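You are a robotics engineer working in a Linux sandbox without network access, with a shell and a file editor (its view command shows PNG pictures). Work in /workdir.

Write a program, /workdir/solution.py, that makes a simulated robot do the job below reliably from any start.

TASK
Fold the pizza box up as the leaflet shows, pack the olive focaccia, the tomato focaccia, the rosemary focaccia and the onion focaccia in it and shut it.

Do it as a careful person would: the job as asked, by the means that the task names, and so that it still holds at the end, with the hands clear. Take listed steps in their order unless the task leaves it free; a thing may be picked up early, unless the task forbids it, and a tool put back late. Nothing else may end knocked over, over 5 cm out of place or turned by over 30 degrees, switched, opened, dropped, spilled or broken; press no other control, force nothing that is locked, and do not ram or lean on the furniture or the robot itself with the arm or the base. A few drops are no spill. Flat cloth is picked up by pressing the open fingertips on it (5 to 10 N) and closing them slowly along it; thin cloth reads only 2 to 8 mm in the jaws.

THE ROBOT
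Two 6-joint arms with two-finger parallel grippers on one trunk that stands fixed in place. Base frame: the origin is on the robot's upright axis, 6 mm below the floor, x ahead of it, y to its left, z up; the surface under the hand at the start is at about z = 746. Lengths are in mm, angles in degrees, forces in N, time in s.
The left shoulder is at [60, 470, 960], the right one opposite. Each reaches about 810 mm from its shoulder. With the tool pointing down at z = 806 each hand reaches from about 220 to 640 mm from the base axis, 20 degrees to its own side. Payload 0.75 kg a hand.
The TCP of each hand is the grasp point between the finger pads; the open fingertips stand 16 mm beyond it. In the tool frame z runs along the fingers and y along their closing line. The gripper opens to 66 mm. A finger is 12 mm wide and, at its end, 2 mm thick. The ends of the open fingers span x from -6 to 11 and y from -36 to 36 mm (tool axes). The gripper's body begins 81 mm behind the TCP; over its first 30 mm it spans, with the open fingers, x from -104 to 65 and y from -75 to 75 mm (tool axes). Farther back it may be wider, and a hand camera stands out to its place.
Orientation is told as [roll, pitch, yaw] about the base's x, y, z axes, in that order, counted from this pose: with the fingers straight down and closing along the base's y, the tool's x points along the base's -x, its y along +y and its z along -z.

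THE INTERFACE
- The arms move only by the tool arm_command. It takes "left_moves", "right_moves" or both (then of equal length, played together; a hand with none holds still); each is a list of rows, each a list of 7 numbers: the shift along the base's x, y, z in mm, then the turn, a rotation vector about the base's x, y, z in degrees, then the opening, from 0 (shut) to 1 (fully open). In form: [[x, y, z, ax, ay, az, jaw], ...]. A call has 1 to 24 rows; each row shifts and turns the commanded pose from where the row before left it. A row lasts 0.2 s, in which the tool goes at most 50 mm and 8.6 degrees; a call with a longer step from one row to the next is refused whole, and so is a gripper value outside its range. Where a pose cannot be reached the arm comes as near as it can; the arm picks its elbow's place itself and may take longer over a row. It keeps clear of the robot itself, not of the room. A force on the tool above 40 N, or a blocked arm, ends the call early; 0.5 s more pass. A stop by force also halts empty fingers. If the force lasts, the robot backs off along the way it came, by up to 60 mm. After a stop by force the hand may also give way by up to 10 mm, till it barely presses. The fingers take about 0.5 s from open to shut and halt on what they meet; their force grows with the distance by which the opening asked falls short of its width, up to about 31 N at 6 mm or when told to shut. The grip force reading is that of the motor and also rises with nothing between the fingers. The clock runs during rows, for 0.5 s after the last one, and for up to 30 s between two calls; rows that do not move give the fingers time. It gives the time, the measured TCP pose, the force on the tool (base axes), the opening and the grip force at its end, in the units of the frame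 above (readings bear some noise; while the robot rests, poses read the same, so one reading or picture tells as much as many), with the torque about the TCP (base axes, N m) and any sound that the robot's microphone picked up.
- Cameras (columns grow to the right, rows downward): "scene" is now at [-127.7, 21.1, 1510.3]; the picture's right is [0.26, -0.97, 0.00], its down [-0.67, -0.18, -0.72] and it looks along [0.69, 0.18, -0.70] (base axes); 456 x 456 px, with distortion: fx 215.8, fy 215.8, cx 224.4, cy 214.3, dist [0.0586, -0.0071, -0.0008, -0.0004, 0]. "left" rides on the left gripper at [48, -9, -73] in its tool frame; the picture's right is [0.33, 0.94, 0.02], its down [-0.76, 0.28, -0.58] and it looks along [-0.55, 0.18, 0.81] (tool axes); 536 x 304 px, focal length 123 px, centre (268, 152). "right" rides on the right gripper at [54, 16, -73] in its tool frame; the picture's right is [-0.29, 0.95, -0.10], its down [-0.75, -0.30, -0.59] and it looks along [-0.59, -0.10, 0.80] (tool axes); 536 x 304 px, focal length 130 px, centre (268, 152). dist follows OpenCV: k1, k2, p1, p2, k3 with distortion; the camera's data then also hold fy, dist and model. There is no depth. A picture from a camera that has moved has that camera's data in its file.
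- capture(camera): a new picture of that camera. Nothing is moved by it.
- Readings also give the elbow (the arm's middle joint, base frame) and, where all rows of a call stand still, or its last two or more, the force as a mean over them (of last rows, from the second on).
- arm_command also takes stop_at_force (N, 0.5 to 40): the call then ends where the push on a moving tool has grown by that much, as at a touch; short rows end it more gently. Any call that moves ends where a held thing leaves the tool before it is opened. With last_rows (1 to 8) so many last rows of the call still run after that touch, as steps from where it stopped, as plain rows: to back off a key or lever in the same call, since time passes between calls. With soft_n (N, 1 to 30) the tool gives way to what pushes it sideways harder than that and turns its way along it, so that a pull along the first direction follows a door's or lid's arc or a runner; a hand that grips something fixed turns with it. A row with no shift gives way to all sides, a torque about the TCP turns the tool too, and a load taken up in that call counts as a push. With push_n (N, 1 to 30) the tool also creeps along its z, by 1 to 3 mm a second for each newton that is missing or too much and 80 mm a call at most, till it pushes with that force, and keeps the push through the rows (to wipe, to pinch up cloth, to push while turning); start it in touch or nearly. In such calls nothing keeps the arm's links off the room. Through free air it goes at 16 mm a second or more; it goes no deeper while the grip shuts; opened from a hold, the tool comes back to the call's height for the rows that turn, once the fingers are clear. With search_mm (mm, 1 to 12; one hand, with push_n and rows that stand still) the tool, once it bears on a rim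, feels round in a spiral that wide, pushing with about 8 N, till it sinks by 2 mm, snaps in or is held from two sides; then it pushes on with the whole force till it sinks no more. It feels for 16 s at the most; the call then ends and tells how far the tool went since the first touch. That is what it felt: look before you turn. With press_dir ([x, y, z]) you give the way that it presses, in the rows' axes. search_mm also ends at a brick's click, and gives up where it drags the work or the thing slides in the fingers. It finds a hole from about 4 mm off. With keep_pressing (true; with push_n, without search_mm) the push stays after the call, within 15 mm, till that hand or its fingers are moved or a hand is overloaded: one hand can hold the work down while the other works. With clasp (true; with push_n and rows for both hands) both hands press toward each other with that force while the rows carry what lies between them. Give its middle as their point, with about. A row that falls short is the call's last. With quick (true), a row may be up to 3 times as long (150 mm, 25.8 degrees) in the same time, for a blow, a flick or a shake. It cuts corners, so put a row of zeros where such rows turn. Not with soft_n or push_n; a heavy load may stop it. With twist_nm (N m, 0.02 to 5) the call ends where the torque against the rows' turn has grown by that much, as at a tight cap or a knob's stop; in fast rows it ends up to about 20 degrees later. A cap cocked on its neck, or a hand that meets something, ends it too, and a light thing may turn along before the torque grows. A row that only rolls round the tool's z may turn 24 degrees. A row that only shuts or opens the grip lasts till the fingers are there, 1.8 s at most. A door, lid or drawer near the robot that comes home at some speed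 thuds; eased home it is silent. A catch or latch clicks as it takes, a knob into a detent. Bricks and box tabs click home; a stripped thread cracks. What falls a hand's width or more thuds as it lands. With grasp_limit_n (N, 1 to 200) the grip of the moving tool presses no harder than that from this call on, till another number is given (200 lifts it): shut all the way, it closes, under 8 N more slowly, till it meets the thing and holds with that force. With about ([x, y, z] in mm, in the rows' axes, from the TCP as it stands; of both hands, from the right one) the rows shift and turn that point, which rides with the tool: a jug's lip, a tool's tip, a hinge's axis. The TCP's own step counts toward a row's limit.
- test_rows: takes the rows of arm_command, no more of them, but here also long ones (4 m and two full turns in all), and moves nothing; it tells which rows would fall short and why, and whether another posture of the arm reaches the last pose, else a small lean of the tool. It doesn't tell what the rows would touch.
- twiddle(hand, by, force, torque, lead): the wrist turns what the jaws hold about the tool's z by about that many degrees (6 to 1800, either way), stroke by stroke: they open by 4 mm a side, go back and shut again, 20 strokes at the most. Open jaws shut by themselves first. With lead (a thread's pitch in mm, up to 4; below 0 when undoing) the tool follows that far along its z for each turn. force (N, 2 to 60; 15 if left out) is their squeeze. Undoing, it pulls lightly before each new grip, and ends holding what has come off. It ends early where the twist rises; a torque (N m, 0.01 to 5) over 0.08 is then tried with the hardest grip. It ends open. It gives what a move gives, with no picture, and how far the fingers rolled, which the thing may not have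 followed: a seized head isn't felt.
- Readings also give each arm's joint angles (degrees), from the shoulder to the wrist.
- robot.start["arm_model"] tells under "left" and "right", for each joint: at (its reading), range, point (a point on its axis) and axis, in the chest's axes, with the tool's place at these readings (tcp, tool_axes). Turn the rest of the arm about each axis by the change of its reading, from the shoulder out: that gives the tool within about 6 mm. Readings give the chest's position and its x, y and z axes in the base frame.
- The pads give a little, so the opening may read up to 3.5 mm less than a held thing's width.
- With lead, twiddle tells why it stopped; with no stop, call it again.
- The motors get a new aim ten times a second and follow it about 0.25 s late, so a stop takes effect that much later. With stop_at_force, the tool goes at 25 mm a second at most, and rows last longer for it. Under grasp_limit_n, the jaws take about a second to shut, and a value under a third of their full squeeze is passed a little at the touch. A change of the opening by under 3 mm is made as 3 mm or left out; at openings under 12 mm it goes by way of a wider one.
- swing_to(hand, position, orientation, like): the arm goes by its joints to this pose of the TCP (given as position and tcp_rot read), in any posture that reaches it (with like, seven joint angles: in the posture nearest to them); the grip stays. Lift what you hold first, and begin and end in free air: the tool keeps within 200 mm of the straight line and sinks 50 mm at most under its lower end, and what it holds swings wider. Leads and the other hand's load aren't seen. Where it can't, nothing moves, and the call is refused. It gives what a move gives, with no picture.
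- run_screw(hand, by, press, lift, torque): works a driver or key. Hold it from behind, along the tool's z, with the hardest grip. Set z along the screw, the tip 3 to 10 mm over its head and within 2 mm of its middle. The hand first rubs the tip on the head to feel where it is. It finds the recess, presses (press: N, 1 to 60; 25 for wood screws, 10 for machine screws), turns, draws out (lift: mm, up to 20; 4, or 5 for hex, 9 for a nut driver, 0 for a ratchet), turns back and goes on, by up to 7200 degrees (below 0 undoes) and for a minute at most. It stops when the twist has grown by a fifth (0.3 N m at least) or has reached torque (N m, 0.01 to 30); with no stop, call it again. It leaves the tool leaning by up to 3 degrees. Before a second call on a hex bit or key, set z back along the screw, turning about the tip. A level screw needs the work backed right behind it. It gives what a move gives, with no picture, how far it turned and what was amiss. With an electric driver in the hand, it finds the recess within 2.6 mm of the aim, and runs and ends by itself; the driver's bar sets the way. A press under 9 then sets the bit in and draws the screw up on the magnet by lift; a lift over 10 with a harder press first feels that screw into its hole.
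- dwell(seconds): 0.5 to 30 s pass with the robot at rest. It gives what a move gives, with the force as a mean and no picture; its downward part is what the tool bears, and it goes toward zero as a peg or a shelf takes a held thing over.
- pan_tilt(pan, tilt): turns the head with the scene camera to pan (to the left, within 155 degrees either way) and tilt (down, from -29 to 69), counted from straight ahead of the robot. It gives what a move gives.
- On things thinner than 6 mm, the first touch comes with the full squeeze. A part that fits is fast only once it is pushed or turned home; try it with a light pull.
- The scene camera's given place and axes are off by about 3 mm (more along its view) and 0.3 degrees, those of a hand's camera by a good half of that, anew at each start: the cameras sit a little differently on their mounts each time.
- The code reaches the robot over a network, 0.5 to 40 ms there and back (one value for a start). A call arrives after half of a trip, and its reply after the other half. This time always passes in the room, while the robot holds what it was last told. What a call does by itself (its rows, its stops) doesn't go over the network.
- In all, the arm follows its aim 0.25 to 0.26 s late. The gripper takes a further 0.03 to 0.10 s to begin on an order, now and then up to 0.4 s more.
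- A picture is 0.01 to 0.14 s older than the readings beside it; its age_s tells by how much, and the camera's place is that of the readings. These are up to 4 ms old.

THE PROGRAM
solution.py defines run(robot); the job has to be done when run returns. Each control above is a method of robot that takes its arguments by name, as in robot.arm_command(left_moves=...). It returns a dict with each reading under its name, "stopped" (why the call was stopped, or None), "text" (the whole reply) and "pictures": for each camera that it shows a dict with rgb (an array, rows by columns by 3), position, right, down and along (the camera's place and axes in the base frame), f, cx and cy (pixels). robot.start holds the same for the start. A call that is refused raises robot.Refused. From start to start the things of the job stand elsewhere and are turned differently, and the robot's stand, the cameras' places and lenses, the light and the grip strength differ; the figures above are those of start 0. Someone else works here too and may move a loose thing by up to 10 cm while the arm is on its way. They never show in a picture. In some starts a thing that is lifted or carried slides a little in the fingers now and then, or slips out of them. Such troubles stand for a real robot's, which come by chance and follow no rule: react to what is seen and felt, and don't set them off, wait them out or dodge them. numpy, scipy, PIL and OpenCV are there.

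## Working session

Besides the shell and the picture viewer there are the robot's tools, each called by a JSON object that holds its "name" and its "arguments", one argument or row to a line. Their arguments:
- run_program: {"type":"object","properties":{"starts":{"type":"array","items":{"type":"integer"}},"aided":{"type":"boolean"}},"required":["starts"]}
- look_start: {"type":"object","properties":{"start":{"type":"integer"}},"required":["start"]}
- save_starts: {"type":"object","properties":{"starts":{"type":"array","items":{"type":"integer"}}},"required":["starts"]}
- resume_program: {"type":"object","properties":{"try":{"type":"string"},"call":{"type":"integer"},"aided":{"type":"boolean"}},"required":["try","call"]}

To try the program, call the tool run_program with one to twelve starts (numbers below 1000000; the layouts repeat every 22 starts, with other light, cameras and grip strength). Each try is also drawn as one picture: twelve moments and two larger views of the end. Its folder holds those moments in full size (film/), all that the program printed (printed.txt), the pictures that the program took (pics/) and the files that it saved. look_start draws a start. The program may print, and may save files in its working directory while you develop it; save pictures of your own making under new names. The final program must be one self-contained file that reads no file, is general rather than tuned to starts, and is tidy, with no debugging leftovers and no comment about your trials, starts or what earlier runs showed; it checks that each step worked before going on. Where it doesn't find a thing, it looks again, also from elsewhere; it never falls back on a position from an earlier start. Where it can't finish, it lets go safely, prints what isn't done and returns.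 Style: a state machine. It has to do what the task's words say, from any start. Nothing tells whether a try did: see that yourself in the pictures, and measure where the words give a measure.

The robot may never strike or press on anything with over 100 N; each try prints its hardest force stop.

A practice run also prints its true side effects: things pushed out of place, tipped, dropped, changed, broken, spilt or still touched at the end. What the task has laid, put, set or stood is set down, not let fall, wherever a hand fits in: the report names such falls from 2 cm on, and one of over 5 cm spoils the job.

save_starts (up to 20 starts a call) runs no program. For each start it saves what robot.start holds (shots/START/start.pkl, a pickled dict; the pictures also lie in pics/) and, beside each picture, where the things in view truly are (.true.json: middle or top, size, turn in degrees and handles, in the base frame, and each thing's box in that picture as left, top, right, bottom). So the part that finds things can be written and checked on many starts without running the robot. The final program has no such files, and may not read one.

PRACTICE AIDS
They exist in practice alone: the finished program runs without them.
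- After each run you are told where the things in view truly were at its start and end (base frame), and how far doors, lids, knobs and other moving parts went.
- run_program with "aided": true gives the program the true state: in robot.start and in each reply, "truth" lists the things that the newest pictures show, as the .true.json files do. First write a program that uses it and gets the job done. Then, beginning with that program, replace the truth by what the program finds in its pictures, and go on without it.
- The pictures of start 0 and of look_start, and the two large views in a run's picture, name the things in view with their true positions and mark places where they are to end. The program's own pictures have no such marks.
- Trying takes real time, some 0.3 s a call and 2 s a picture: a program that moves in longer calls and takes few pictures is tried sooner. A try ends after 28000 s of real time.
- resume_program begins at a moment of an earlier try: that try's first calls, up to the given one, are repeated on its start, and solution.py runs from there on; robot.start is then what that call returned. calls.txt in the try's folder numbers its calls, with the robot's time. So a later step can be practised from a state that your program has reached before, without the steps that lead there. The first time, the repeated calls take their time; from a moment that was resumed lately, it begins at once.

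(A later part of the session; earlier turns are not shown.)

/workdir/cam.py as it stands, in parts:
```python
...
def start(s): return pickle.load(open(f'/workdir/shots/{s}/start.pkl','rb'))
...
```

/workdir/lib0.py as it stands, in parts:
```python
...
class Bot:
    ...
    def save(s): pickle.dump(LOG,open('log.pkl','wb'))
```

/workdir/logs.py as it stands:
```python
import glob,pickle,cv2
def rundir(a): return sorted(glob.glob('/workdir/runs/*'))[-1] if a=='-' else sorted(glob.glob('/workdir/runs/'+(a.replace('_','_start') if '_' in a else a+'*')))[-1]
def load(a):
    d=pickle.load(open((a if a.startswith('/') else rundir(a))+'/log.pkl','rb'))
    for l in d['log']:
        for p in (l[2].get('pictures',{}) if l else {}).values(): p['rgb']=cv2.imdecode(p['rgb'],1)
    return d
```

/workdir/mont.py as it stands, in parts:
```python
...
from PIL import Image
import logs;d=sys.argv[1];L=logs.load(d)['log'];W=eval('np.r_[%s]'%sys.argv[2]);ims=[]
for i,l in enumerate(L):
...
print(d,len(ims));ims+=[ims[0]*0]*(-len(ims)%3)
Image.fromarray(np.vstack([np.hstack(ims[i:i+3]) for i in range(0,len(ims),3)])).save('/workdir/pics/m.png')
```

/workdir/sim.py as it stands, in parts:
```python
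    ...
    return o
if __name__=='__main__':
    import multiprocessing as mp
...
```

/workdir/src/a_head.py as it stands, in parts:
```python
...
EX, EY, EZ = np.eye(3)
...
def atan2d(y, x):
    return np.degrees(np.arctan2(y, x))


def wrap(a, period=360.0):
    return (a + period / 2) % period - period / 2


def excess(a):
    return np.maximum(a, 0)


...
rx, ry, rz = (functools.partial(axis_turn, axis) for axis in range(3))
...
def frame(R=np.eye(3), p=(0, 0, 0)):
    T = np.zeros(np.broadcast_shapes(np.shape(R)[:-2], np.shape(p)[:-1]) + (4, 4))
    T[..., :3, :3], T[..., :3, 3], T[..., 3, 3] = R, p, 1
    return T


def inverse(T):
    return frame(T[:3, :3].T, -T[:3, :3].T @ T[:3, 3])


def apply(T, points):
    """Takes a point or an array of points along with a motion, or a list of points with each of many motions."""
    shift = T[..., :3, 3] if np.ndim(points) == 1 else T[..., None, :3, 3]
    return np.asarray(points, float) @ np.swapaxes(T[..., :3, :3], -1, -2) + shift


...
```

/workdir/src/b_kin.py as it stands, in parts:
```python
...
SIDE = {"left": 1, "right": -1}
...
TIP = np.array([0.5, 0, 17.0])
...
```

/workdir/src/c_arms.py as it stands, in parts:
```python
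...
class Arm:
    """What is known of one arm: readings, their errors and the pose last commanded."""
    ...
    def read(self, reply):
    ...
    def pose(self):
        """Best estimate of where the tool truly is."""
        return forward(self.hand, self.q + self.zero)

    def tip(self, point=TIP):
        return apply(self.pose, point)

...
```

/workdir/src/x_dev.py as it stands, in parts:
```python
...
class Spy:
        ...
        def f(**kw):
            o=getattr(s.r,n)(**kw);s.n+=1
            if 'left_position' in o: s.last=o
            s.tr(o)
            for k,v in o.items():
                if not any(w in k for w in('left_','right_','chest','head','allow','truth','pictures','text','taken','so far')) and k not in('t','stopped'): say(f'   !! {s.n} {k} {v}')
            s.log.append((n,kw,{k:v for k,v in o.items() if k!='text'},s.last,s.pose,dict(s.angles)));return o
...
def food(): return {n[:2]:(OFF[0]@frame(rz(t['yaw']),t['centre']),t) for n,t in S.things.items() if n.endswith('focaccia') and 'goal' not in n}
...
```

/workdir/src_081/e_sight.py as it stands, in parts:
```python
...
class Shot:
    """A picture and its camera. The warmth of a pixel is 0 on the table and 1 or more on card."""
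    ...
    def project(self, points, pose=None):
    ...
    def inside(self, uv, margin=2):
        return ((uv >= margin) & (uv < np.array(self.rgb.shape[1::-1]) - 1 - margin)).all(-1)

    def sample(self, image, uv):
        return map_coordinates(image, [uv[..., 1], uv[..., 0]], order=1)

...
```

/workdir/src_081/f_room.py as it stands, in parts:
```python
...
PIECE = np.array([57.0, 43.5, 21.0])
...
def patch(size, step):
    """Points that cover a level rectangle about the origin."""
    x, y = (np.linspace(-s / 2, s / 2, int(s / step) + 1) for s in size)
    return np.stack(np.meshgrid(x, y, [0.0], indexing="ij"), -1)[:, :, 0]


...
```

View /workdir/runs/083_start44/film.png

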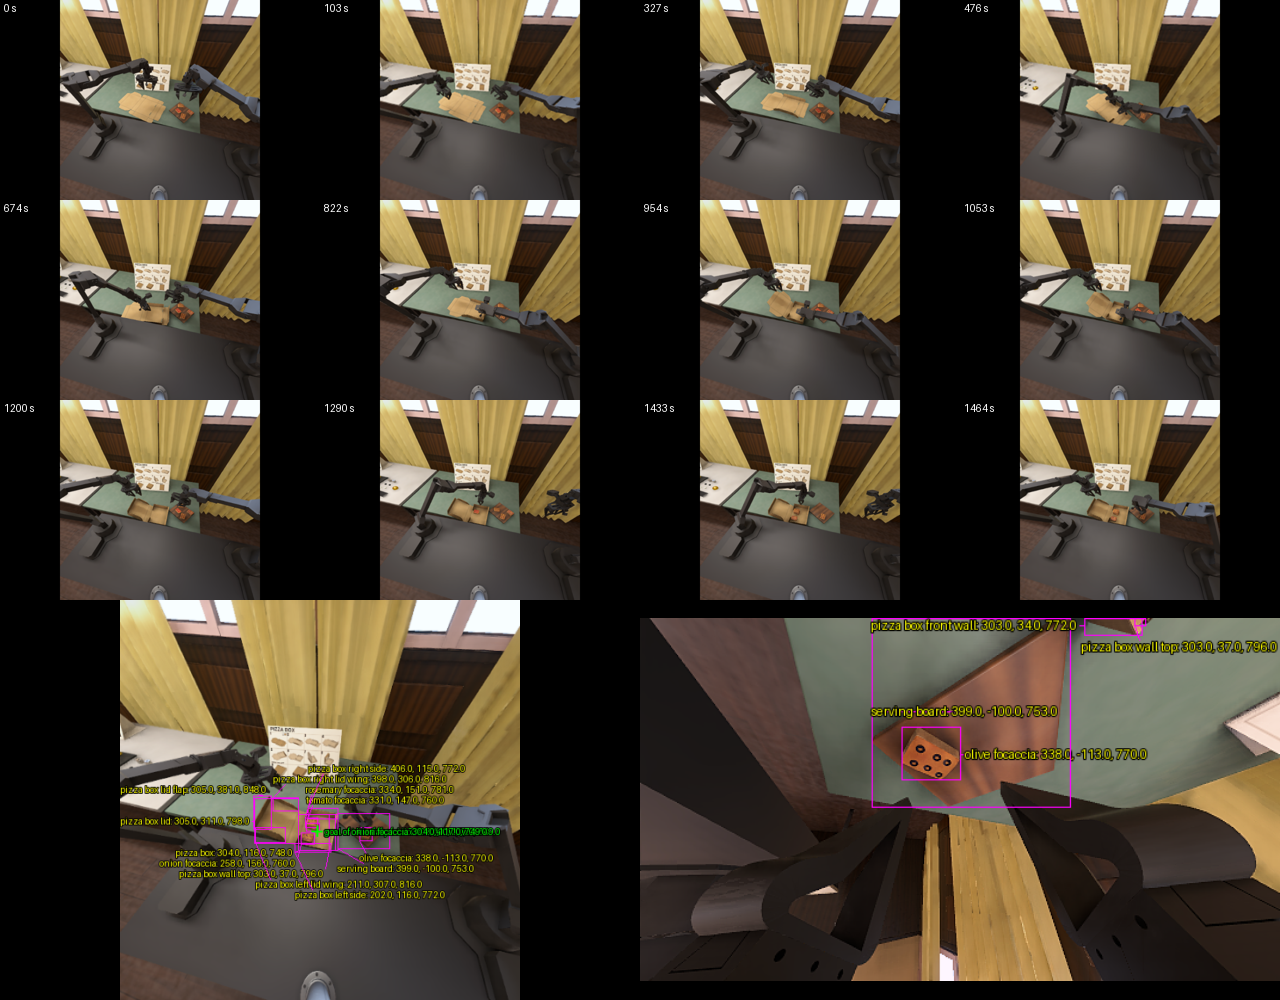

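```bash
cd /workdir && ls runs | tail -22 | tr '\n' ' ' && cat > mkfood.py <<'E'
"""collects right-camera shots that look down on food"""
import logs,glob,pickle,numpy as np,sys,os
out=[]
for d in sorted(glob.glob('/workdir/runs/*')):
    if int(os.path.basename(d)[:3])<81 or not os.path.exists(d+'/log.pkl'): continue
    L=logs.load(d);looks={n for l in L['looks'] for n in l['n']}
    first=min(looks) if looks else 0
    for n,s in L['shots'].items():
        e=L['log'][n-1]
        if e is None or n in looks or n<first-8 or e[1].get('camera')!='right' or not s['food']: continue
        if n<first and n!=max(m for m in L['shots'] if m<first): continue
        lk=[l for l in L['looks'] if l['n'][0]<n and l['true']]
        out.append(dict(run=os.path.basename(d),n=n,pic=e[2]['pictures']['right'],pose=s['pose'],level=s['level'],food={k:v[0] for k,v in s['food'].items()},size={k:v[1]['size'] for k,v in s['food'].items()},box=lk[-1]['true'] if lk else None))
pickle.dump(out,open('/workdir/food.pkl','wb'))
import collections;print(collections.Counter(o['run'] for o in out))
E
python3 mkfood.py
```

```text
077_start20 078_start20 079_start20 080_start0 080_start1 080_start2 080_start4 081_start0 081_start1 081_start2 081_start4 082_start22 082_start23 082_start25 082_start27 082_start29 082_start37 083_start44 083_start47 083_start49 083_start51 083_start59 Counter({'083_start44': 17, '083_start47': 17, '083_start49': 17, '082_start22': 16, '082_start23': 15, '083_start59': 15, '081_start2': 14, '083_start51': 13, '081_start0': 1, '081_start1': 1, '081_start4': 1, '082_start25': 1, '082_start27': 1, '082_start29': 1, '082_start37': 1})
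```

```bash
cd /workdir && cat > fv.py <<'E'
import glob,pickle,sys
exec(''.join(open(f).read() for f in sorted(glob.glob('/workdir/src/[a-h]_*.py'))))
from PIL import Image
D=pickle.load(open('/workdir/food.pkl','rb'))
def shot_of(o):
    s=Shot('right',o['pic'],None,o['level']);s.pose=o['pose'];return s
def aim(o):
    s=shot_of(o);r=s.pose[:3,:3]@np.array([0,-.62,.78]);return s.pose[:3,3]+r*(o['level']+21-s.pose[2,3])/r[2]
if __name__=='__main__':
    ims=[]
    for i in eval('np.r_[%s]'%sys.argv[1]):
        o=D[i];im=o['pic']['rgb'][:170,150:400].copy()
        im=cv2.resize(im,None,fx=1.25,fy=1.25,interpolation=cv2.INTER_CUBIC)
        cv2.putText(im,f"{i} {o['run'][9:]} #{o['n']}",(3,12),0,.45,(255,255,0),1);ims.append(im)
    ims+=[ims[0]*0]*(-len(ims)%5)
    Image.fromarray(np.vstack([np.hstack(ims[i:i+5]) for i in range(0,len(ims),5)])).save('/workdir/pics/m.png')
E
python3 - <<'E'
import pickle
D=pickle.load(open('/workdir/food.pkl','rb'));r=None
for i,o in enumerate(D):
    if o['run']!=r: r=o['run'];print(i,r,end='; ')
E
python3 fv.py 0,1,2,16,17,33,48,49,50,51,52,69,86,103,116,66,67,68,79,80,81,98,99,111,112
```

```text
0 081_start0; 1 081_start1; 2 081_start2; 16 081_start4; 17 082_start22; 33 082_start23; 48 082_start25; 49 082_start27; 50 082_start29; 51 082_start37; 52 083_start44; 69 083_start47; 86 083_start49; 103 083_start51; 116 083_start59; 
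```

View /workdir/pics/m.png

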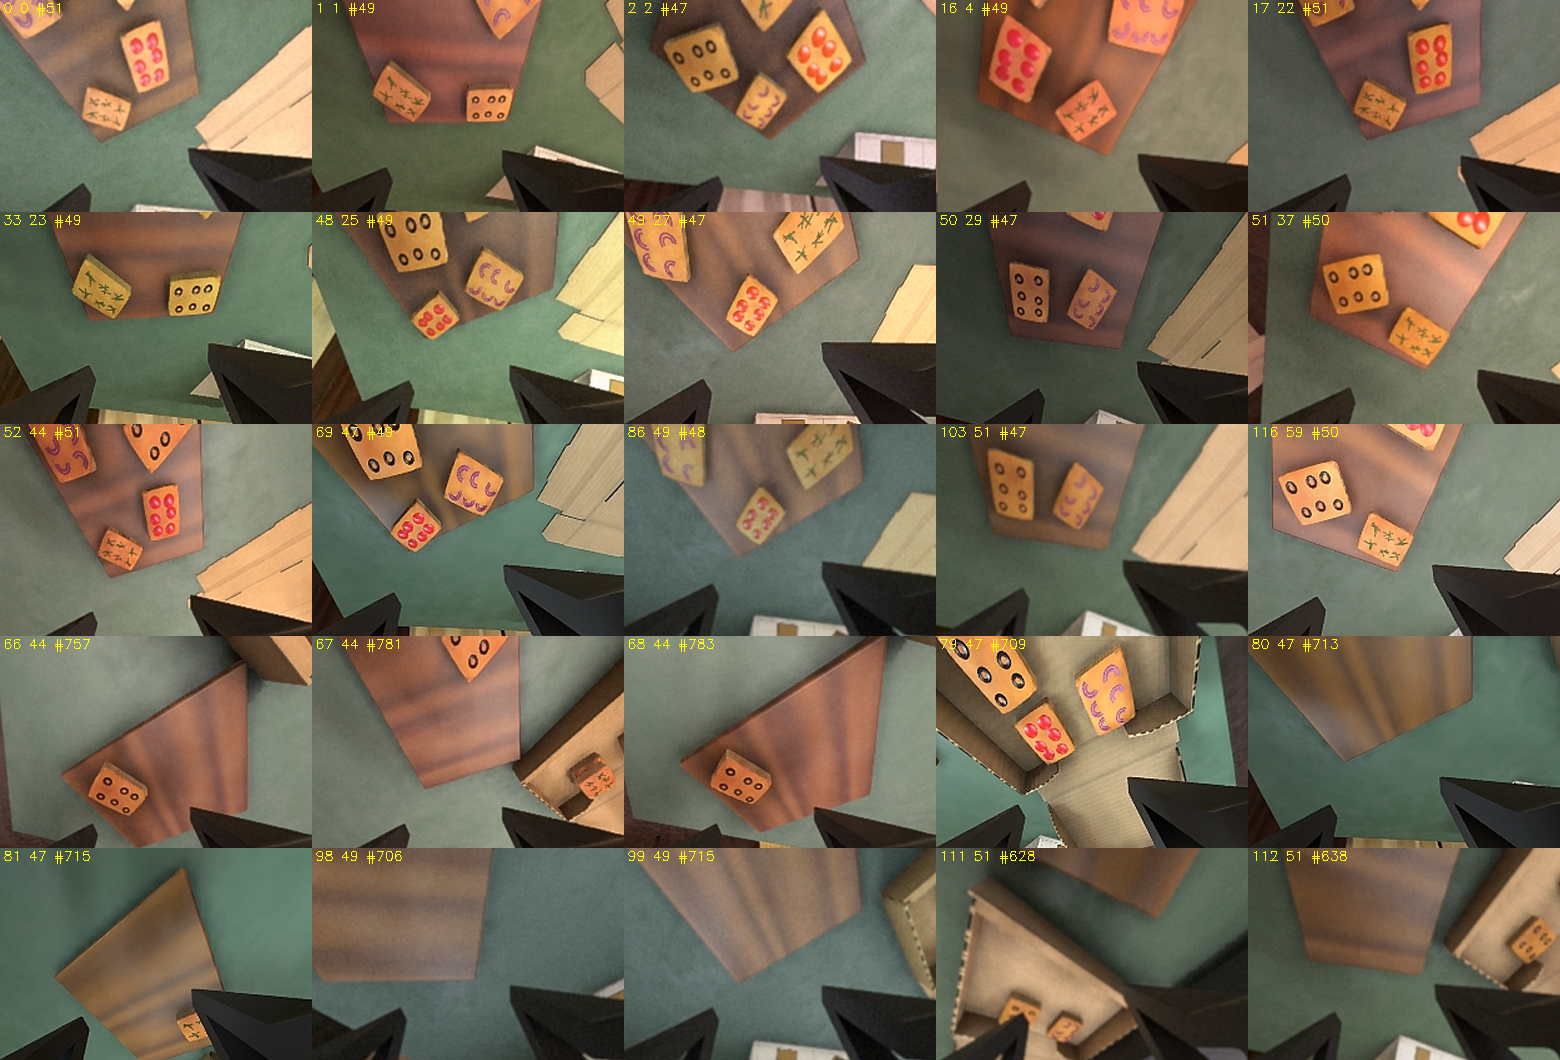

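```bash
cd /workdir && cat > t.py <<'E'
from fv import *
import cam
np.set_printoptions(precision=2,suppress=True,linewidth=200)
for s in range(0,22,3):
    st=cam.start(s);t=''
    for h in SIDE:
        a=Arm(h,st);p=st['pictures'][h];S=Shot(h,p,a,745);M=S.mount
        top=M[:3,:3]@[0,-152/p['f'],1];tip=TIP-M[:3,3]
        t+=f" {h} {M[:3,3].round()} f{p['f']:.0f} top {atan2d(top[0],top[2]):.0f},{atan2d(top[1],top[2]):.0f} tip {atan2d(tip[0],tip[2]):.0f} target px {S.project(apply(a.pose,[48+23,0,230-73])).round()}"
    print(s,t)
for i in (0,69,86,103):
    o=D[i];s=shot_of(o);c=np.mean([f[:3,3] for f in o['food'].values()],0);print(s.pose[:3,3],c,s.project(c))
E
python3 t.py
```

```text
0  left [ 48.  -9. -73.] f123 top 14,-6 tip -28 target px [282.  48.] right [ 53.  17. -73.] f130 top 11,9 tip -30 target px [235.  46.]
3  left [ 47. -18. -74.] f147 top 6,-0 tip -27 target px [285.   5.] right [ 52.  17. -74.] f132 top 11,8 tip -29 target px [238.  42.]
6  left [ 48.  -8. -72.] f125 top 15,-6 tip -28 target px [281.  50.] right [ 47.   8. -69.] f148 top 9,-2 tip -28 target px [271.  15.]
9  left [ 56. -17. -75.] f139 top 14,-5 tip -31 target px [288.  50.] right [ 46.  18. -69.] f122 top 17,4 tip -28 target px [251.  54.]
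12  left [ 51. -17. -74.] f138 top 9,0 tip -29 target px [277.  23.] right [ 44.  18. -70.] f136 top 13,7 tip -27 target px [239.  41.]
15  left [ 53. -16. -74.] f136 top 17,1 tip -30 target px [268.  57.] right [ 46.  13. -70.] f122 top 11,2 tip -28 target px [255.  28.]
18  left [ 55. -13. -75.] f139 top 12,-6 tip -31 target px [285.  49.] right [ 51.  17. -74.] f122 top 12,6 tip -29 target px [247.  47.]
21  left [ 54. -12. -75.] f119 top 17,0 tip -30 target px [268.  56.] right [ 52.  21. -71.] f122 top 11,0 tip -30 target px [255.  34.]
[ 374.37 -127.13  995.76] [ 404.49 -113.94  771.64] [232.46  29.58]
[ 464.96 -153.12  976.51] [ 522.83 -133.56  757.77] [243.82  32.9 ]
[ 434.05 -171.58  994.42] [ 445.82 -172.05  766.09] [255.29  19.26]
[ 389.16 -135.85 1002.68] [ 399.69 -149.66  772.24] [234.09  10.56]
```

```bash
cd /workdir && cat > t.py <<'E'
from fv import *
ims=[]
for i in (0,2,48,50,86,103,116,66,79,96,97,111,63,129,130,107):
    o=D[i];s=shot_of(o)
    F=[f for f in o['food'].values() if s.inside(s.project(f[:3,3]),8)]
    if not F: continue
    f=min(F,key=lambda f:np.linalg.norm(f[:3,3]-s.pose[:3,3]))
    pts=patch((190,190),1.5)+f[:3,3]+10*EZ;uv=s.project(pts)
    top=np.stack([s.sample(c,uv) for c in cv2.split(s.rgb)],-1)
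    L=np.log(top+15);d=np.linalg.norm(cv2.GaussianBlur(L,(0,0),1)-np.log(cv2.medianBlur(np.uint8(top),15)+15.),axis=-1)
    ims.append(cv2.resize(np.hstack([top,np.repeat(np.clip(d*500,0,255)[...,None],3,2)]).astype('uint8'),None,fx=1.5,fy=1.5))
ims+=[ims[0]*0]*(-len(ims)%4)
Image.fromarray(np.vstack([np.hstack(ims[i:i+4]) for i in range(0,len(ims),4)])).save('/workdir/pics/m.png')
print([ {k:tuple(v) for k,v in D[i]['size'].items()} for i in (0,69)], [round(D[i]['food']['ol'][2,3]-D[i]['size']['ol'][2]/2-D[i]['level'],1) for i in (0,1,2,16,48,49,50,51,69)])
E
python3 t.py
```

```text
[{'ol': (54.0, 41.0, 21.0), 'to': (54.0, 41.0, 21.0), 'ro': (54.0, 41.0, 21.0), 'on': (54.0, 41.0, 21.0)}, {'ol': (58.0, 44.0, 20.0), 'to': (58.0, 44.0, 20.0), 'ro': (58.0, 44.0, 20.0), 'on': (58.0, 44.0, 20.0)}] [np.float64(11.8), np.float64(11.3), np.float64(11.8), np.float64(10.3), np.float64(10.3), np.float64(10.3), np.float64(10.3), np.float64(11.3), np.float64(10.3)]
```

View /workdir/pics/m.png

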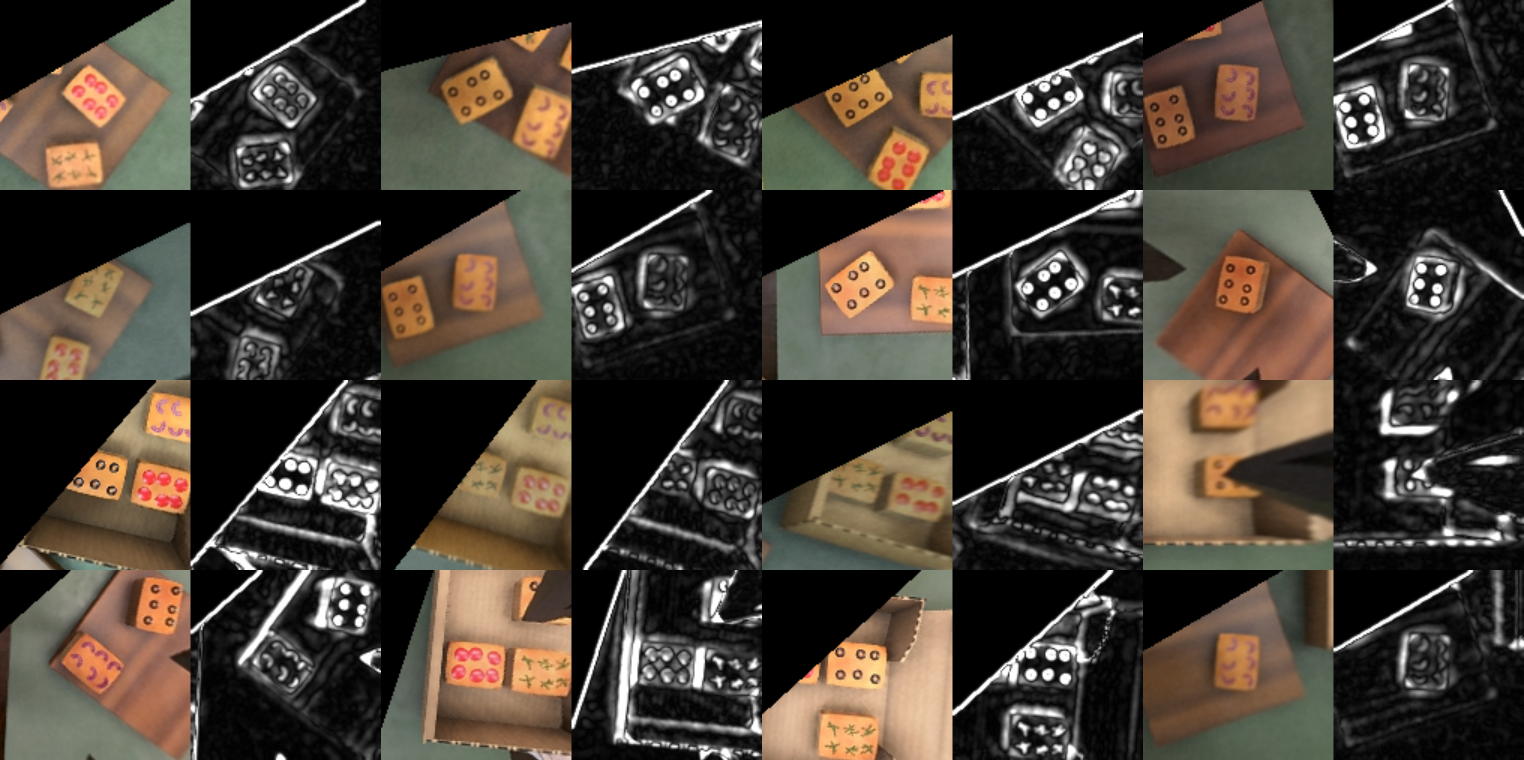

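```bash
cd /workdir && cat > fe.py <<'E'
from fv import *
np.set_printoptions(precision=3,suppress=True,linewidth=200)
def evaluate(find,verbose=0):
    tp=[];fp=[];err=[];miss=[]
    for i,o in enumerate(D):
        s=shot_of(o);c=aim(o)
        if o['box'] and np.abs(apply(inverse(o['box'][0]),c)[:2]).max()<130: c[2]=o['level']+12
        else: c[2]=o['level']+21
        found=find(s,c,300);used=set()
        for k,f in o['food'].items():
            cor=s.project(apply(f,patch((62,48),8))+10*EZ);r=f[:3,3]-s.pose[:3,3]
            vis=s.inside(cor).all() and s.sample(s.red,cor).mean()>0 and (s.sample(cv2.blur(s.rgb[...,0],(7,7)),cor)>60).all() and np.abs(f[:2,3]-c[:2]).max()<115 and abs(f[2,3]-c[2])<6 and np.hypot(*r[:2])<-r[2]*1.1
            m=[j for j,(sc,p) in enumerate(found) if np.linalg.norm(p[:2,3]-f[:2,3])<(12 if vis else 35)];used|=set(m)
            if vis and m:
                sc,p=found[m[0]];E=inverse(f)@p;tp.append((sc,i,k));err.append((E[0,3],E[1,3],wrap(atan2d(E[1,0],E[0,0]),180),*(p[:2,3]-f[:2,3]),i))
            elif vis: miss.append((i,k))
        fp+=[(sc,i) for j,(sc,p) in enumerate(found) if j not in used]
    err=np.array(err);r=lambda l:[(round(float(a[0]),3),*a[1:]) for a in l]
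    print('n',len(tp),'miss',miss,'\n tp',r(sorted(tp)[:6]),'\n fp',r(sorted(fp)[::-1][:6]),'\n err',np.percentile(np.abs(err[:,:3]),[50,90,100],axis=0).T.round(1).tolist(),[int(e[5]) for e in err if abs(e[2])>7])
    return err
if __name__=='__main__': evaluate(find_pieces)
E
cat > t.py <<'E'
from fe import *
def find(shot, centre, span, W=(0.4,1,-0.4),pw=1):
    points = patch((span, span), 1.5) + centre
    uv = shot.project(points + PIECE[2] / 2 * EZ)
    golden = shot.sample(np.sqrt(shot.rgb) @ [1,0,-1], uv) / shot.exposure
    dough = shot.sample(np.log(shot.rgb+15) @ W, uv)
    spots = excess(cv2.GaussianBlur(dough,(0,0),4.5)-cv2.GaussianBlur(dough,(0,0),2.2))
    blind = np.float32(~shot.inside(uv))
    yaws, scores = np.arange(-90, 90, 3), []
    for yaw in yaws:
        stencil = (patch((90, 90), 1.5) @ rz(yaw))[..., :2]
        beyond = np.abs(stencil) - PIECE[:2] / 2
        core = np.float32(beyond.max(-1) < -2)
        sides = []
        for axis, sign in itertools.product((0, 1), (1, -1)):
            side = (sign * stencil[..., axis] > 0) & (beyond[..., 1 - axis] < -3)
            inner, outer = (side * excess(3 - np.abs(beyond[..., axis] - d)) for d in (-3, 3.5))
            sides.append(cv2.filter2D(golden, -1, inner / inner.sum() - outer / outer.sum()))
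        tops=[]
        for x,y in itertools.product((-17.5,0,17.5),(-10.5,10.5)):
            r=np.linalg.norm(stencil-[x,y],axis=-1);inner,outer=excess(6-r).clip(0,2),excess(2.5-abs(r-8.5))
            tops.append(cv2.filter2D(dough,-1,outer/outer.sum()-inner/inner.sum()))
        tops=np.sort(excess(tops),0)
        scores.append((excess(sides)+.02).prod(0) ** (0.125*pw) * (tops[:4].prod(0)**.25)**.5 * (cv2.filter2D(blind, -1, core) < 1))
    best, which, found = np.max(scores, 0), np.argmax(scores, 0), []
    while best.max() > 0.02:
        peak = np.unravel_index(best.argmax(), best.shape)
        found.append((best[peak], frame(rz(yaws[which[peak]]), points[peak])))
        best[np.linalg.norm(points - points[peak], axis=-1) < 38] = 0
    return found
import time;t=time.time()
evaluate(find_pieces if sys.argv[1]=='0' else find);print(time.time()-t)
E
export OMP_NUM_THREADS=1; python3 t.py 0 > a.txt & python3 t.py 1; wait; cat a.txt
```

```text
n 115 miss [(2, 'on'), (25, 'ro'), (60, 'to'), (64, 'to'), (92, 'on'), (95, 'ro')] 
 tp [(0.085, 96, 'on'), (0.088, 93, 'on'), (0.089, 96, 'to'), (0.094, 3, 'on'), (0.094, 89, 'to'), (0.095, 93, 'to')] 
 fp [(0.111, 95), (0.108, 54), (0.099, 25), (0.096, 59), (0.095, 24), (0.095, 2)] 
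 err [[1.1, 2.6, 6.5], [1.0, 2.5, 5.9], [1.0, 3.5, 4.7]] []
259.10039734840393
n 117 miss [(60, 'to'), (64, 'to'), (93, 'on'), (96, 'on')] 
 tp [(0.054, 96, 'to'), (0.055, 89, 'to'), (0.064, 93, 'to'), (0.073, 15, 'on'), (0.078, 11, 'on'), (0.089, 121, 'ol')] 
 fp [(0.125, 8), (0.125, 15), (0.121, 35), (0.12, 42), (0.12, 39), (0.119, 11)] 
 err [[2.1, 4.6, 5.8], [1.5, 4.8, 8.8], [1.5, 4.8, 80.0]] [2, 3, 6, 8, 10, 121, 121]
83.41299653053284
```

```bash
cd /workdir && cat >> fe.py <<'E'
def show(find,idx):
    ims=[]
    for i in idx:
        o=D[i];s=shot_of(o);c=aim(o)
        c[2]=o['level']+(12 if o['box'] and np.abs(apply(inverse(o['box'][0]),c)[:2]).max()<130 else 21)
        uv=s.project(patch((300,300),1)+c+10*EZ);top=np.stack([s.sample(ch,uv) for ch in cv2.split(s.rgb)],-1).astype('uint8').copy()
        px=lambda P:np.int32((P[...,1::-1]-c[1::-1]+150)*16)
        for sc,p in find(s,c,300)[:5]:
            cv2.polylines(top,[px(apply(p,np.array([(1,1,0),(1,-1,0),(-1,-1,0),(-1,1,0)])*PIECE/2))],1,(0,255,255),1,shift=4);cv2.putText(top,f'{sc:.3f}',tuple(int(v) for v in px(p[:3,3])//16-[20,30]),0,.4,(255,255,255))
        for f in o['food'].values(): cv2.circle(top,tuple(int(v) for v in px(f[:3,3])//16),2,(0,0,255),-1)
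        cv2.putText(top,str(i),(3,12),0,.45,(255,255,0));ims.append(top)
    ims+=[ims[0]*0]*(-len(ims)%5)
    Image.fromarray(np.vstack([np.hstack(ims[i:i+5]) for i in range(0,len(ims),5)])).save('/workdir/pics/m.png')
E
sed -i '/^import time/,$d' t.py; echo 'show(find,[2,25,92,95,54,59,24,96,93,3])' >> t.py; python3 t.py
```

```text
(no output)
```

View /workdir/pics/m.png

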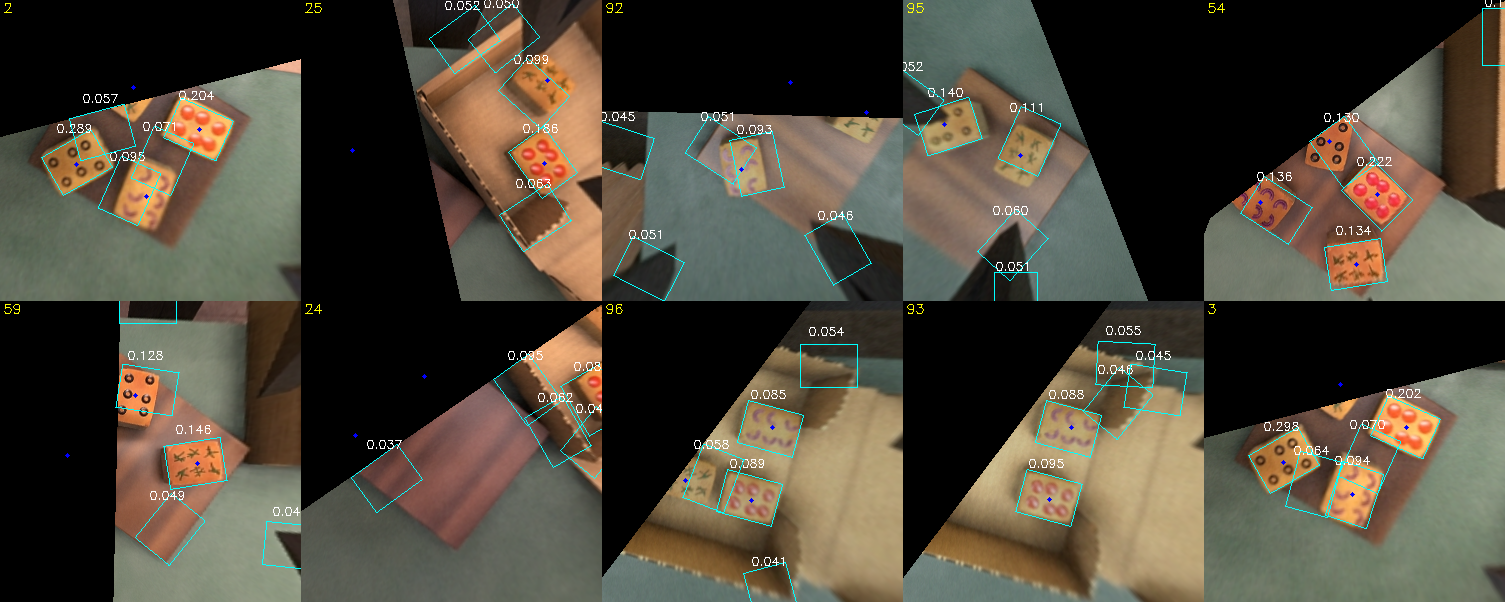

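```bash
cd /workdir && cat > t.py <<'E'
from fe import *
TOPPINGS = np.array([(x, y, 0) for x in (-17.5, 0, 17.5) for y in (-10.5, 10.5)])
CRUST = np.array([(x, y, 0) for x in (-24,-8.7, 8.7,24) for y in (-18,0,18)])
CORNERS = np.array([(1, 1, 0), (-1, 1, 0), (-1, -1, 0), (1, -1, 0)])
BRINK = np.array([np.linspace(c, np.roll(c, 1, 0), 9, axis=1)[:, 2:-2] for c in (CORNERS * (PIECE / 2 + d) for d in (-3, 3.5))])
def find(shot, centre, span, W=(0.4,1,-0.4),eps=.02,a=.5,cr=1,k=13):
    points = patch((span, span), 1.5) + centre
    uv = shot.project(points + PIECE[2] / 2 * EZ)
    golden = cv2.GaussianBlur(shot.sample(np.sqrt(shot.rgb) @ [1,0,-1], uv) / shot.exposure,(0,0),.8)
    dough = cv2.GaussianBlur(shot.sample(np.log(shot.rgb+15) @ W, uv),(0,0),.7)
    disc=cv2.getStructuringElement(cv2.MORPH_ELLIPSE,(k,k))
    spotty = cv2.GaussianBlur(cv2.morphologyEx(dough,cv2.MORPH_BLACKHAT,disc),(0,0),1.8)
    def at(image,poses,marks):
        ij=(apply(poses,marks.reshape(-1,3))-points[0,0])[...,:2]/1.5
        return map_coordinates(image,np.moveaxis(ij,-1,0),order=1).reshape(-1,*marks.shape[:-1])
    def score(poses):
        tops=np.sort(excess(at(spotty,poses,TOPPINGS)-cr*at(spotty,poses,CRUST).mean(1,keepdims=True)),1)
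        sides=excess(-np.diff(at(golden,poses,BRINK).mean(-1),axis=1)[:,0])+eps
        return tops[:,:4].prod(1)**(.25*a)*sides.prod(1)**(.25*(1-a))
    busy=cv2.blur(spotty,(25,25))[::2,::2]>.02
    poses=frame(rz(np.arange(-90,90,7.5))[:,None],points[::2,::2][busy]).reshape(-1,4,4)
    scores,found=score(poses),[]
    fine=np.array([frame(rz(yaw),(x,y,0)) for yaw in np.arange(-6,7,1.5) for x in np.arange(-3,4) for y in np.arange(-3,4)])
    while scores.max(initial=0)>.02:
        near=poses[scores.argmax()]@fine;sc=score(near)
        found.append((sc.max(),near[sc.argmax()]))
        scores[np.linalg.norm(poses[:,:3,3]-found[-1][1][:3,3],axis=1)<38]=0
    return found
if __name__=='__main__':
  import time
  for a in sys.argv[1:]:
    t=time.time();print(a);evaluate(functools.partial(find,**eval(f'dict({a})')));print(round(time.time()-t))
E
python3 t.py cr=0.5 eps=.005 > a.txt & python3 t.py '' 'W=(0.4,1,0)'; wait; cat a.txt
```

```text
n 117 miss [(60, 'to'), (64, 'to'), (93, 'on'), (96, 'on')] 
 tp [(0.101, 96, 'to'), (0.102, 2, 'on'), (0.104, 93, 'to'), (0.105, 89, 'to'), (0.106, 92, 'on'), (0.109, 9, 'on')] 
 fp [(0.102, 19), (0.093, 7), (0.091, 62), (0.088, 96), (0.087, 93), (0.083, 64)] 
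 err [[1.4, 2.6, 6.2], [1.2, 2.7, 5.4], [1.1, 3.2, 4.7]] []
64
W=(0.4,1,0)
n 116 miss [(60, 'to'), (64, 'to'), (92, 'on'), (93, 'on'), (96, 'on')] 
 tp [(0.099, 96, 'to'), (0.1, 2, 'on'), (0.103, 89, 'to'), (0.103, 93, 'to'), (0.105, 88, 'on'), (0.109, 9, 'on')] 
 fp [(0.1, 7), (0.097, 62), (0.093, 64), (0.093, 79), (0.092, 60), (0.088, 126)] 
 err [[1.0, 2.6, 6.2], [1.0, 2.4, 5.4], [1.3, 3.2, 4.8]] []
72
cr=0.5
n 117 miss [(60, 'to'), (64, 'to'), (93, 'on'), (96, 'on')] 
 tp [(0.11, 96, 'to'), (0.113, 89, 'to'), (0.113, 93, 'to'), (0.113, 2, 'on'), (0.118, 92, 'on'), (0.118, 6, 'on')] 
 fp [(0.145, 19), (0.101, 7), (0.1, 62), (0.095, 96), (0.094, 93), (0.093, 63)] 
 err [[1.4, 2.7, 6.1], [1.2, 2.7, 6.2], [1.4, 3.5, 6.2]] []
64
eps=.005
n 117 miss [(60, 'to'), (64, 'to'), (93, 'on'), (96, 'on')] 
 tp [(0.091, 96, 'to'), (0.094, 93, 'to'), (0.094, 89, 'to'), (0.094, 2, 'on'), (0.099, 9, 'on'), (0.1, 6, 'on')] 
 fp [(0.096, 19), (0.086, 62), (0.074, 7), (0.074, 63), (0.074, 96), (0.073, 93)] 
 err [[1.4, 2.6, 6.2], [1.2, 2.7, 5.4], [1.1, 3.2, 7.7]] [10]
64
```

```bash
cd /workdir && python3 -c "
from t import *
show(find,[60,64,93,19,7,62,63,2,92,10])"
```

```text
(no output)
```

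View /workdir/pics/m.png

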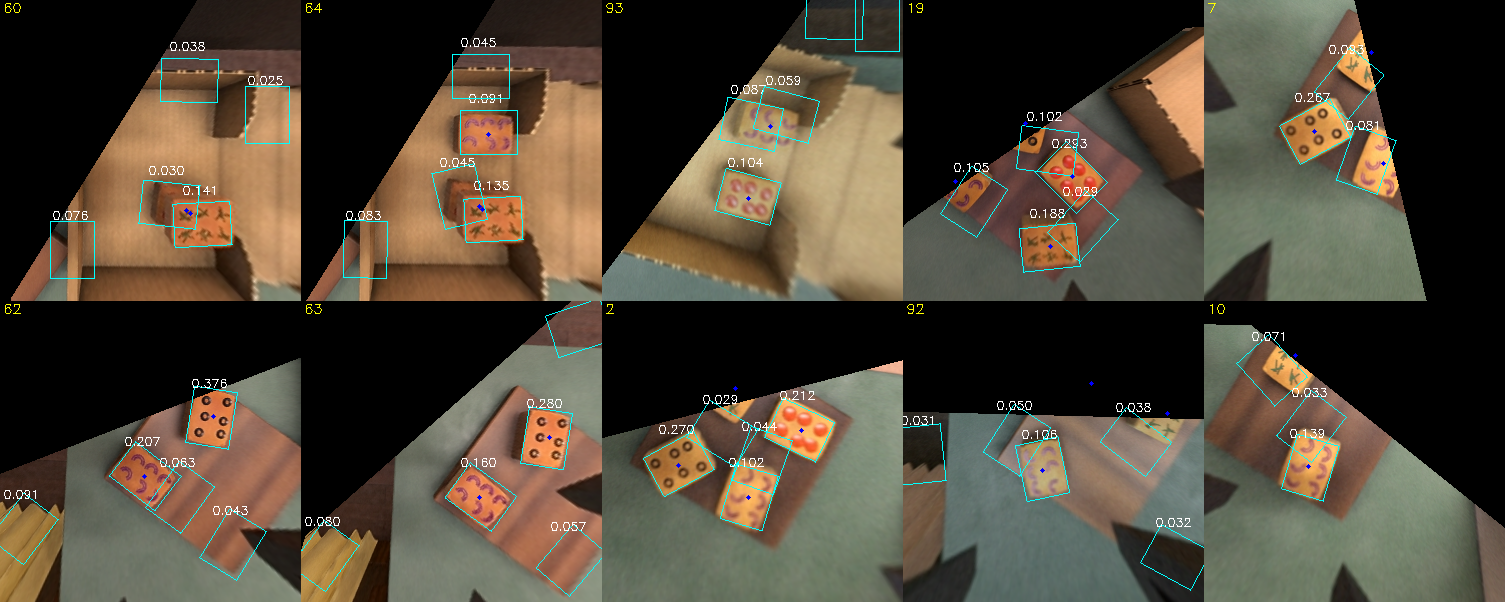

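```bash
cd /workdir && python3 - <<'E'
s=open('t.py').read()
s=s.replace("cr=1,k=13):","cr=.8,k=13,u=1,m=4,sg=1.8):").replace("(0,0),1.8)","(0,0),sg)")
s=s.replace("return tops[:,:4].prod(1)**(.25*a)*sides.prod(1)**(.25*(1-a))","""crust=at(crusty,poses,CRUST)
        return tops[:,:m].prod(1)**(a/m)*sides.prod(1)**(.25*(1-a))*(excess(crust.min(1))/crust.max(1).clip(.1))**u*(at(seen,poses,BRINK[0]).min((1,2))>.5)""")
s=s.replace("    def at(image","    seen=np.float32(shot.inside(uv));crusty=cv2.morphologyEx(golden,cv2.MORPH_CLOSE,np.ones((7,7)))\n    def at(image")
open('t.py','w').write(s)
E
python3 t.py '' 'W=(0.3,1,-.8)' 'm=2' 'sg=2.4' > a.txt & python3 t.py a=.65 'u=.5' 'k=11' 'a=.65,W=(0,1,-.6)'; wait; cat a.txt
```

```text
a=.65
n 114 miss [(25, 'ro'), (60, 'to'), (64, 'to'), (88, 'on'), (91, 'on'), (92, 'on'), (121, 'on')] 
 tp [(0.052, 54, 'ro'), (0.058, 19, 'ro'), (0.062, 96, 'on'), (0.063, 93, 'on'), (0.064, 2, 'on'), (0.066, 3, 'on')] 
 fp [(0.063, 47), (0.061, 43), (0.055, 66), (0.048, 68), (0.048, 65), (0.047, 78)] 
 err [[1.3, 3.4, 6.2], [1.2, 2.2, 6.4], [1.0, 3.0, 4.7]] []
79
u=.5
n 116 miss [(60, 'to'), (64, 'to'), (88, 'on'), (91, 'on'), (92, 'on')] 
 tp [(0.07, 93, 'on'), (0.07, 96, 'on'), (0.084, 2, 'on'), (0.085, 9, 'on'), (0.087, 3, 'on'), (0.088, 6, 'on')] 
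 fp [(0.074, 43), (0.057, 66), (0.053, 91), (0.053, 92), (0.052, 78), (0.05, 85)] 
 err [[1.4, 3.1, 6.2], [1.2, 2.2, 6.4], [1.0, 3.0, 4.7]] []
76
k=11
n 117 miss [(60, 'to'), (64, 'to'), (88, 'on'), (92, 'on')] 
 tp [(0.035, 91, 'on'), (0.051, 121, 'on'), (0.055, 93, 'on'), (0.056, 96, 'on'), (0.06, 54, 'ro'), (0.063, 3, 'on')] 
 fp [(0.051, 66), (0.042, 65), (0.041, 68), (0.041, 67), (0.04, 78), (0.039, 83)] 
 err [[1.5, 3.6, 7.1], [1.2, 2.2, 7.6], [1.0, 3.1, 42.0]] [91]
65
a=.65,W=(0,1,-.6)
n 96 miss [(0, 'ro'), (1, 'ro'), (16, 'ro'), (18, 'ro'), (19, 'ro'), (21, 'ro'), (25, 'ro'), (52, 'ro'), (53, 'ro'), (54, 'ro'), (56, 'ro'), (57, 'ro'), (58, 'ro'), (59, 'ro'), (60, 'to'), (64, 'to'), (88, 'on'), (91, 'on'), (116, 'ro'), (117, 'ro'), (119, 'ro'), (122, 'ro'), (126, 'ro'), (129, 'ro'), (130, 'ro')] 
 tp [(0.03, 118, 'ro'), (0.037, 17, 'ro'), (0.042, 95, 'ro'), (0.045, 92, 'on'), (0.048, 121, 'on'), (0.057, 2, 'on')] 
 fp [(0.049, 43), (0.048, 47), (0.039, 66), (0.034, 78), (0.033, 85), (0.033, 83)] 
 err [[1.6, 3.4, 6.9], [1.2, 2.6, 6.4], [1.0, 3.1, 5.5]] []
44

n 117 miss [(60, 'to'), (64, 'to'), (88, 'on'), (92, 'on')] 
 tp [(0.034, 91, 'on'), (0.052, 121, 'on'), (0.055, 93, 'on'), (0.056, 96, 'on'), (0.06, 54, 'ro'), (0.064, 25, 'ro')] 
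 fp [(0.053, 66), (0.052, 43), (0.049, 47), (0.044, 65), (0.044, 125), (0.044, 78)] 
 err [[1.5, 3.6, 7.1], [1.2, 2.2, 7.6], [1.2, 3.0, 42.0]] [91]
76
W=(0.3,1,-.8)
n 111 miss [(25, 'ro'), (52, 'ro'), (53, 'ro'), (54, 'ro'), (56, 'ro'), (60, 'to'), (64, 'to'), (88, 'on'), (91, 'on'), (116, 'ro')] 
 tp [(0.05, 58, 'ro'), (0.052, 59, 'ro'), (0.052, 19, 'ro'), (0.052, 129, 'ro'), (0.053, 130, 'ro'), (0.055, 121, 'on')] 
 fp [(0.048, 66), (0.045, 43), (0.043, 47), (0.041, 67), (0.04, 65), (0.04, 78)] 
 err [[1.7, 3.5, 6.9], [1.1, 2.4, 6.4], [1.0, 3.0, 5.5]] []
50
m=2
n 116 miss [(60, 'to'), (64, 'to'), (88, 'on'), (91, 'on'), (92, 'on')] 
 tp [(0.046, 121, 'on'), (0.05, 54, 'ro'), (0.052, 93, 'on'), (0.053, 96, 'on'), (0.057, 19, 'ro'), (0.062, 3, 'on')] 
 fp [(0.049, 66), (0.044, 47), (0.043, 65), (0.043, 85), (0.043, 78), (0.042, 67)] 
 err [[1.6, 3.4, 6.2], [1.1, 2.2, 6.4], [1.0, 3.2, 5.5]] []
72
sg=2.4
n 116 miss [(60, 'to'), (64, 'to'), (88, 'on'), (91, 'on'), (92, 'on')] 
 tp [(0.047, 93, 'on'), (0.047, 96, 'on'), (0.053, 25, 'ro'), (0.053, 54, 'ro'), (0.056, 121, 'on'), (0.06, 2, 'on')] 
 fp [(0.047, 66), (0.044, 43), (0.043, 47), (0.04, 78), (0.039, 65), (0.039, 67)] 
 err [[1.4, 3.3, 6.9], [1.1, 2.2, 5.2], [1.0, 3.0, 4.5]] []
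80
```

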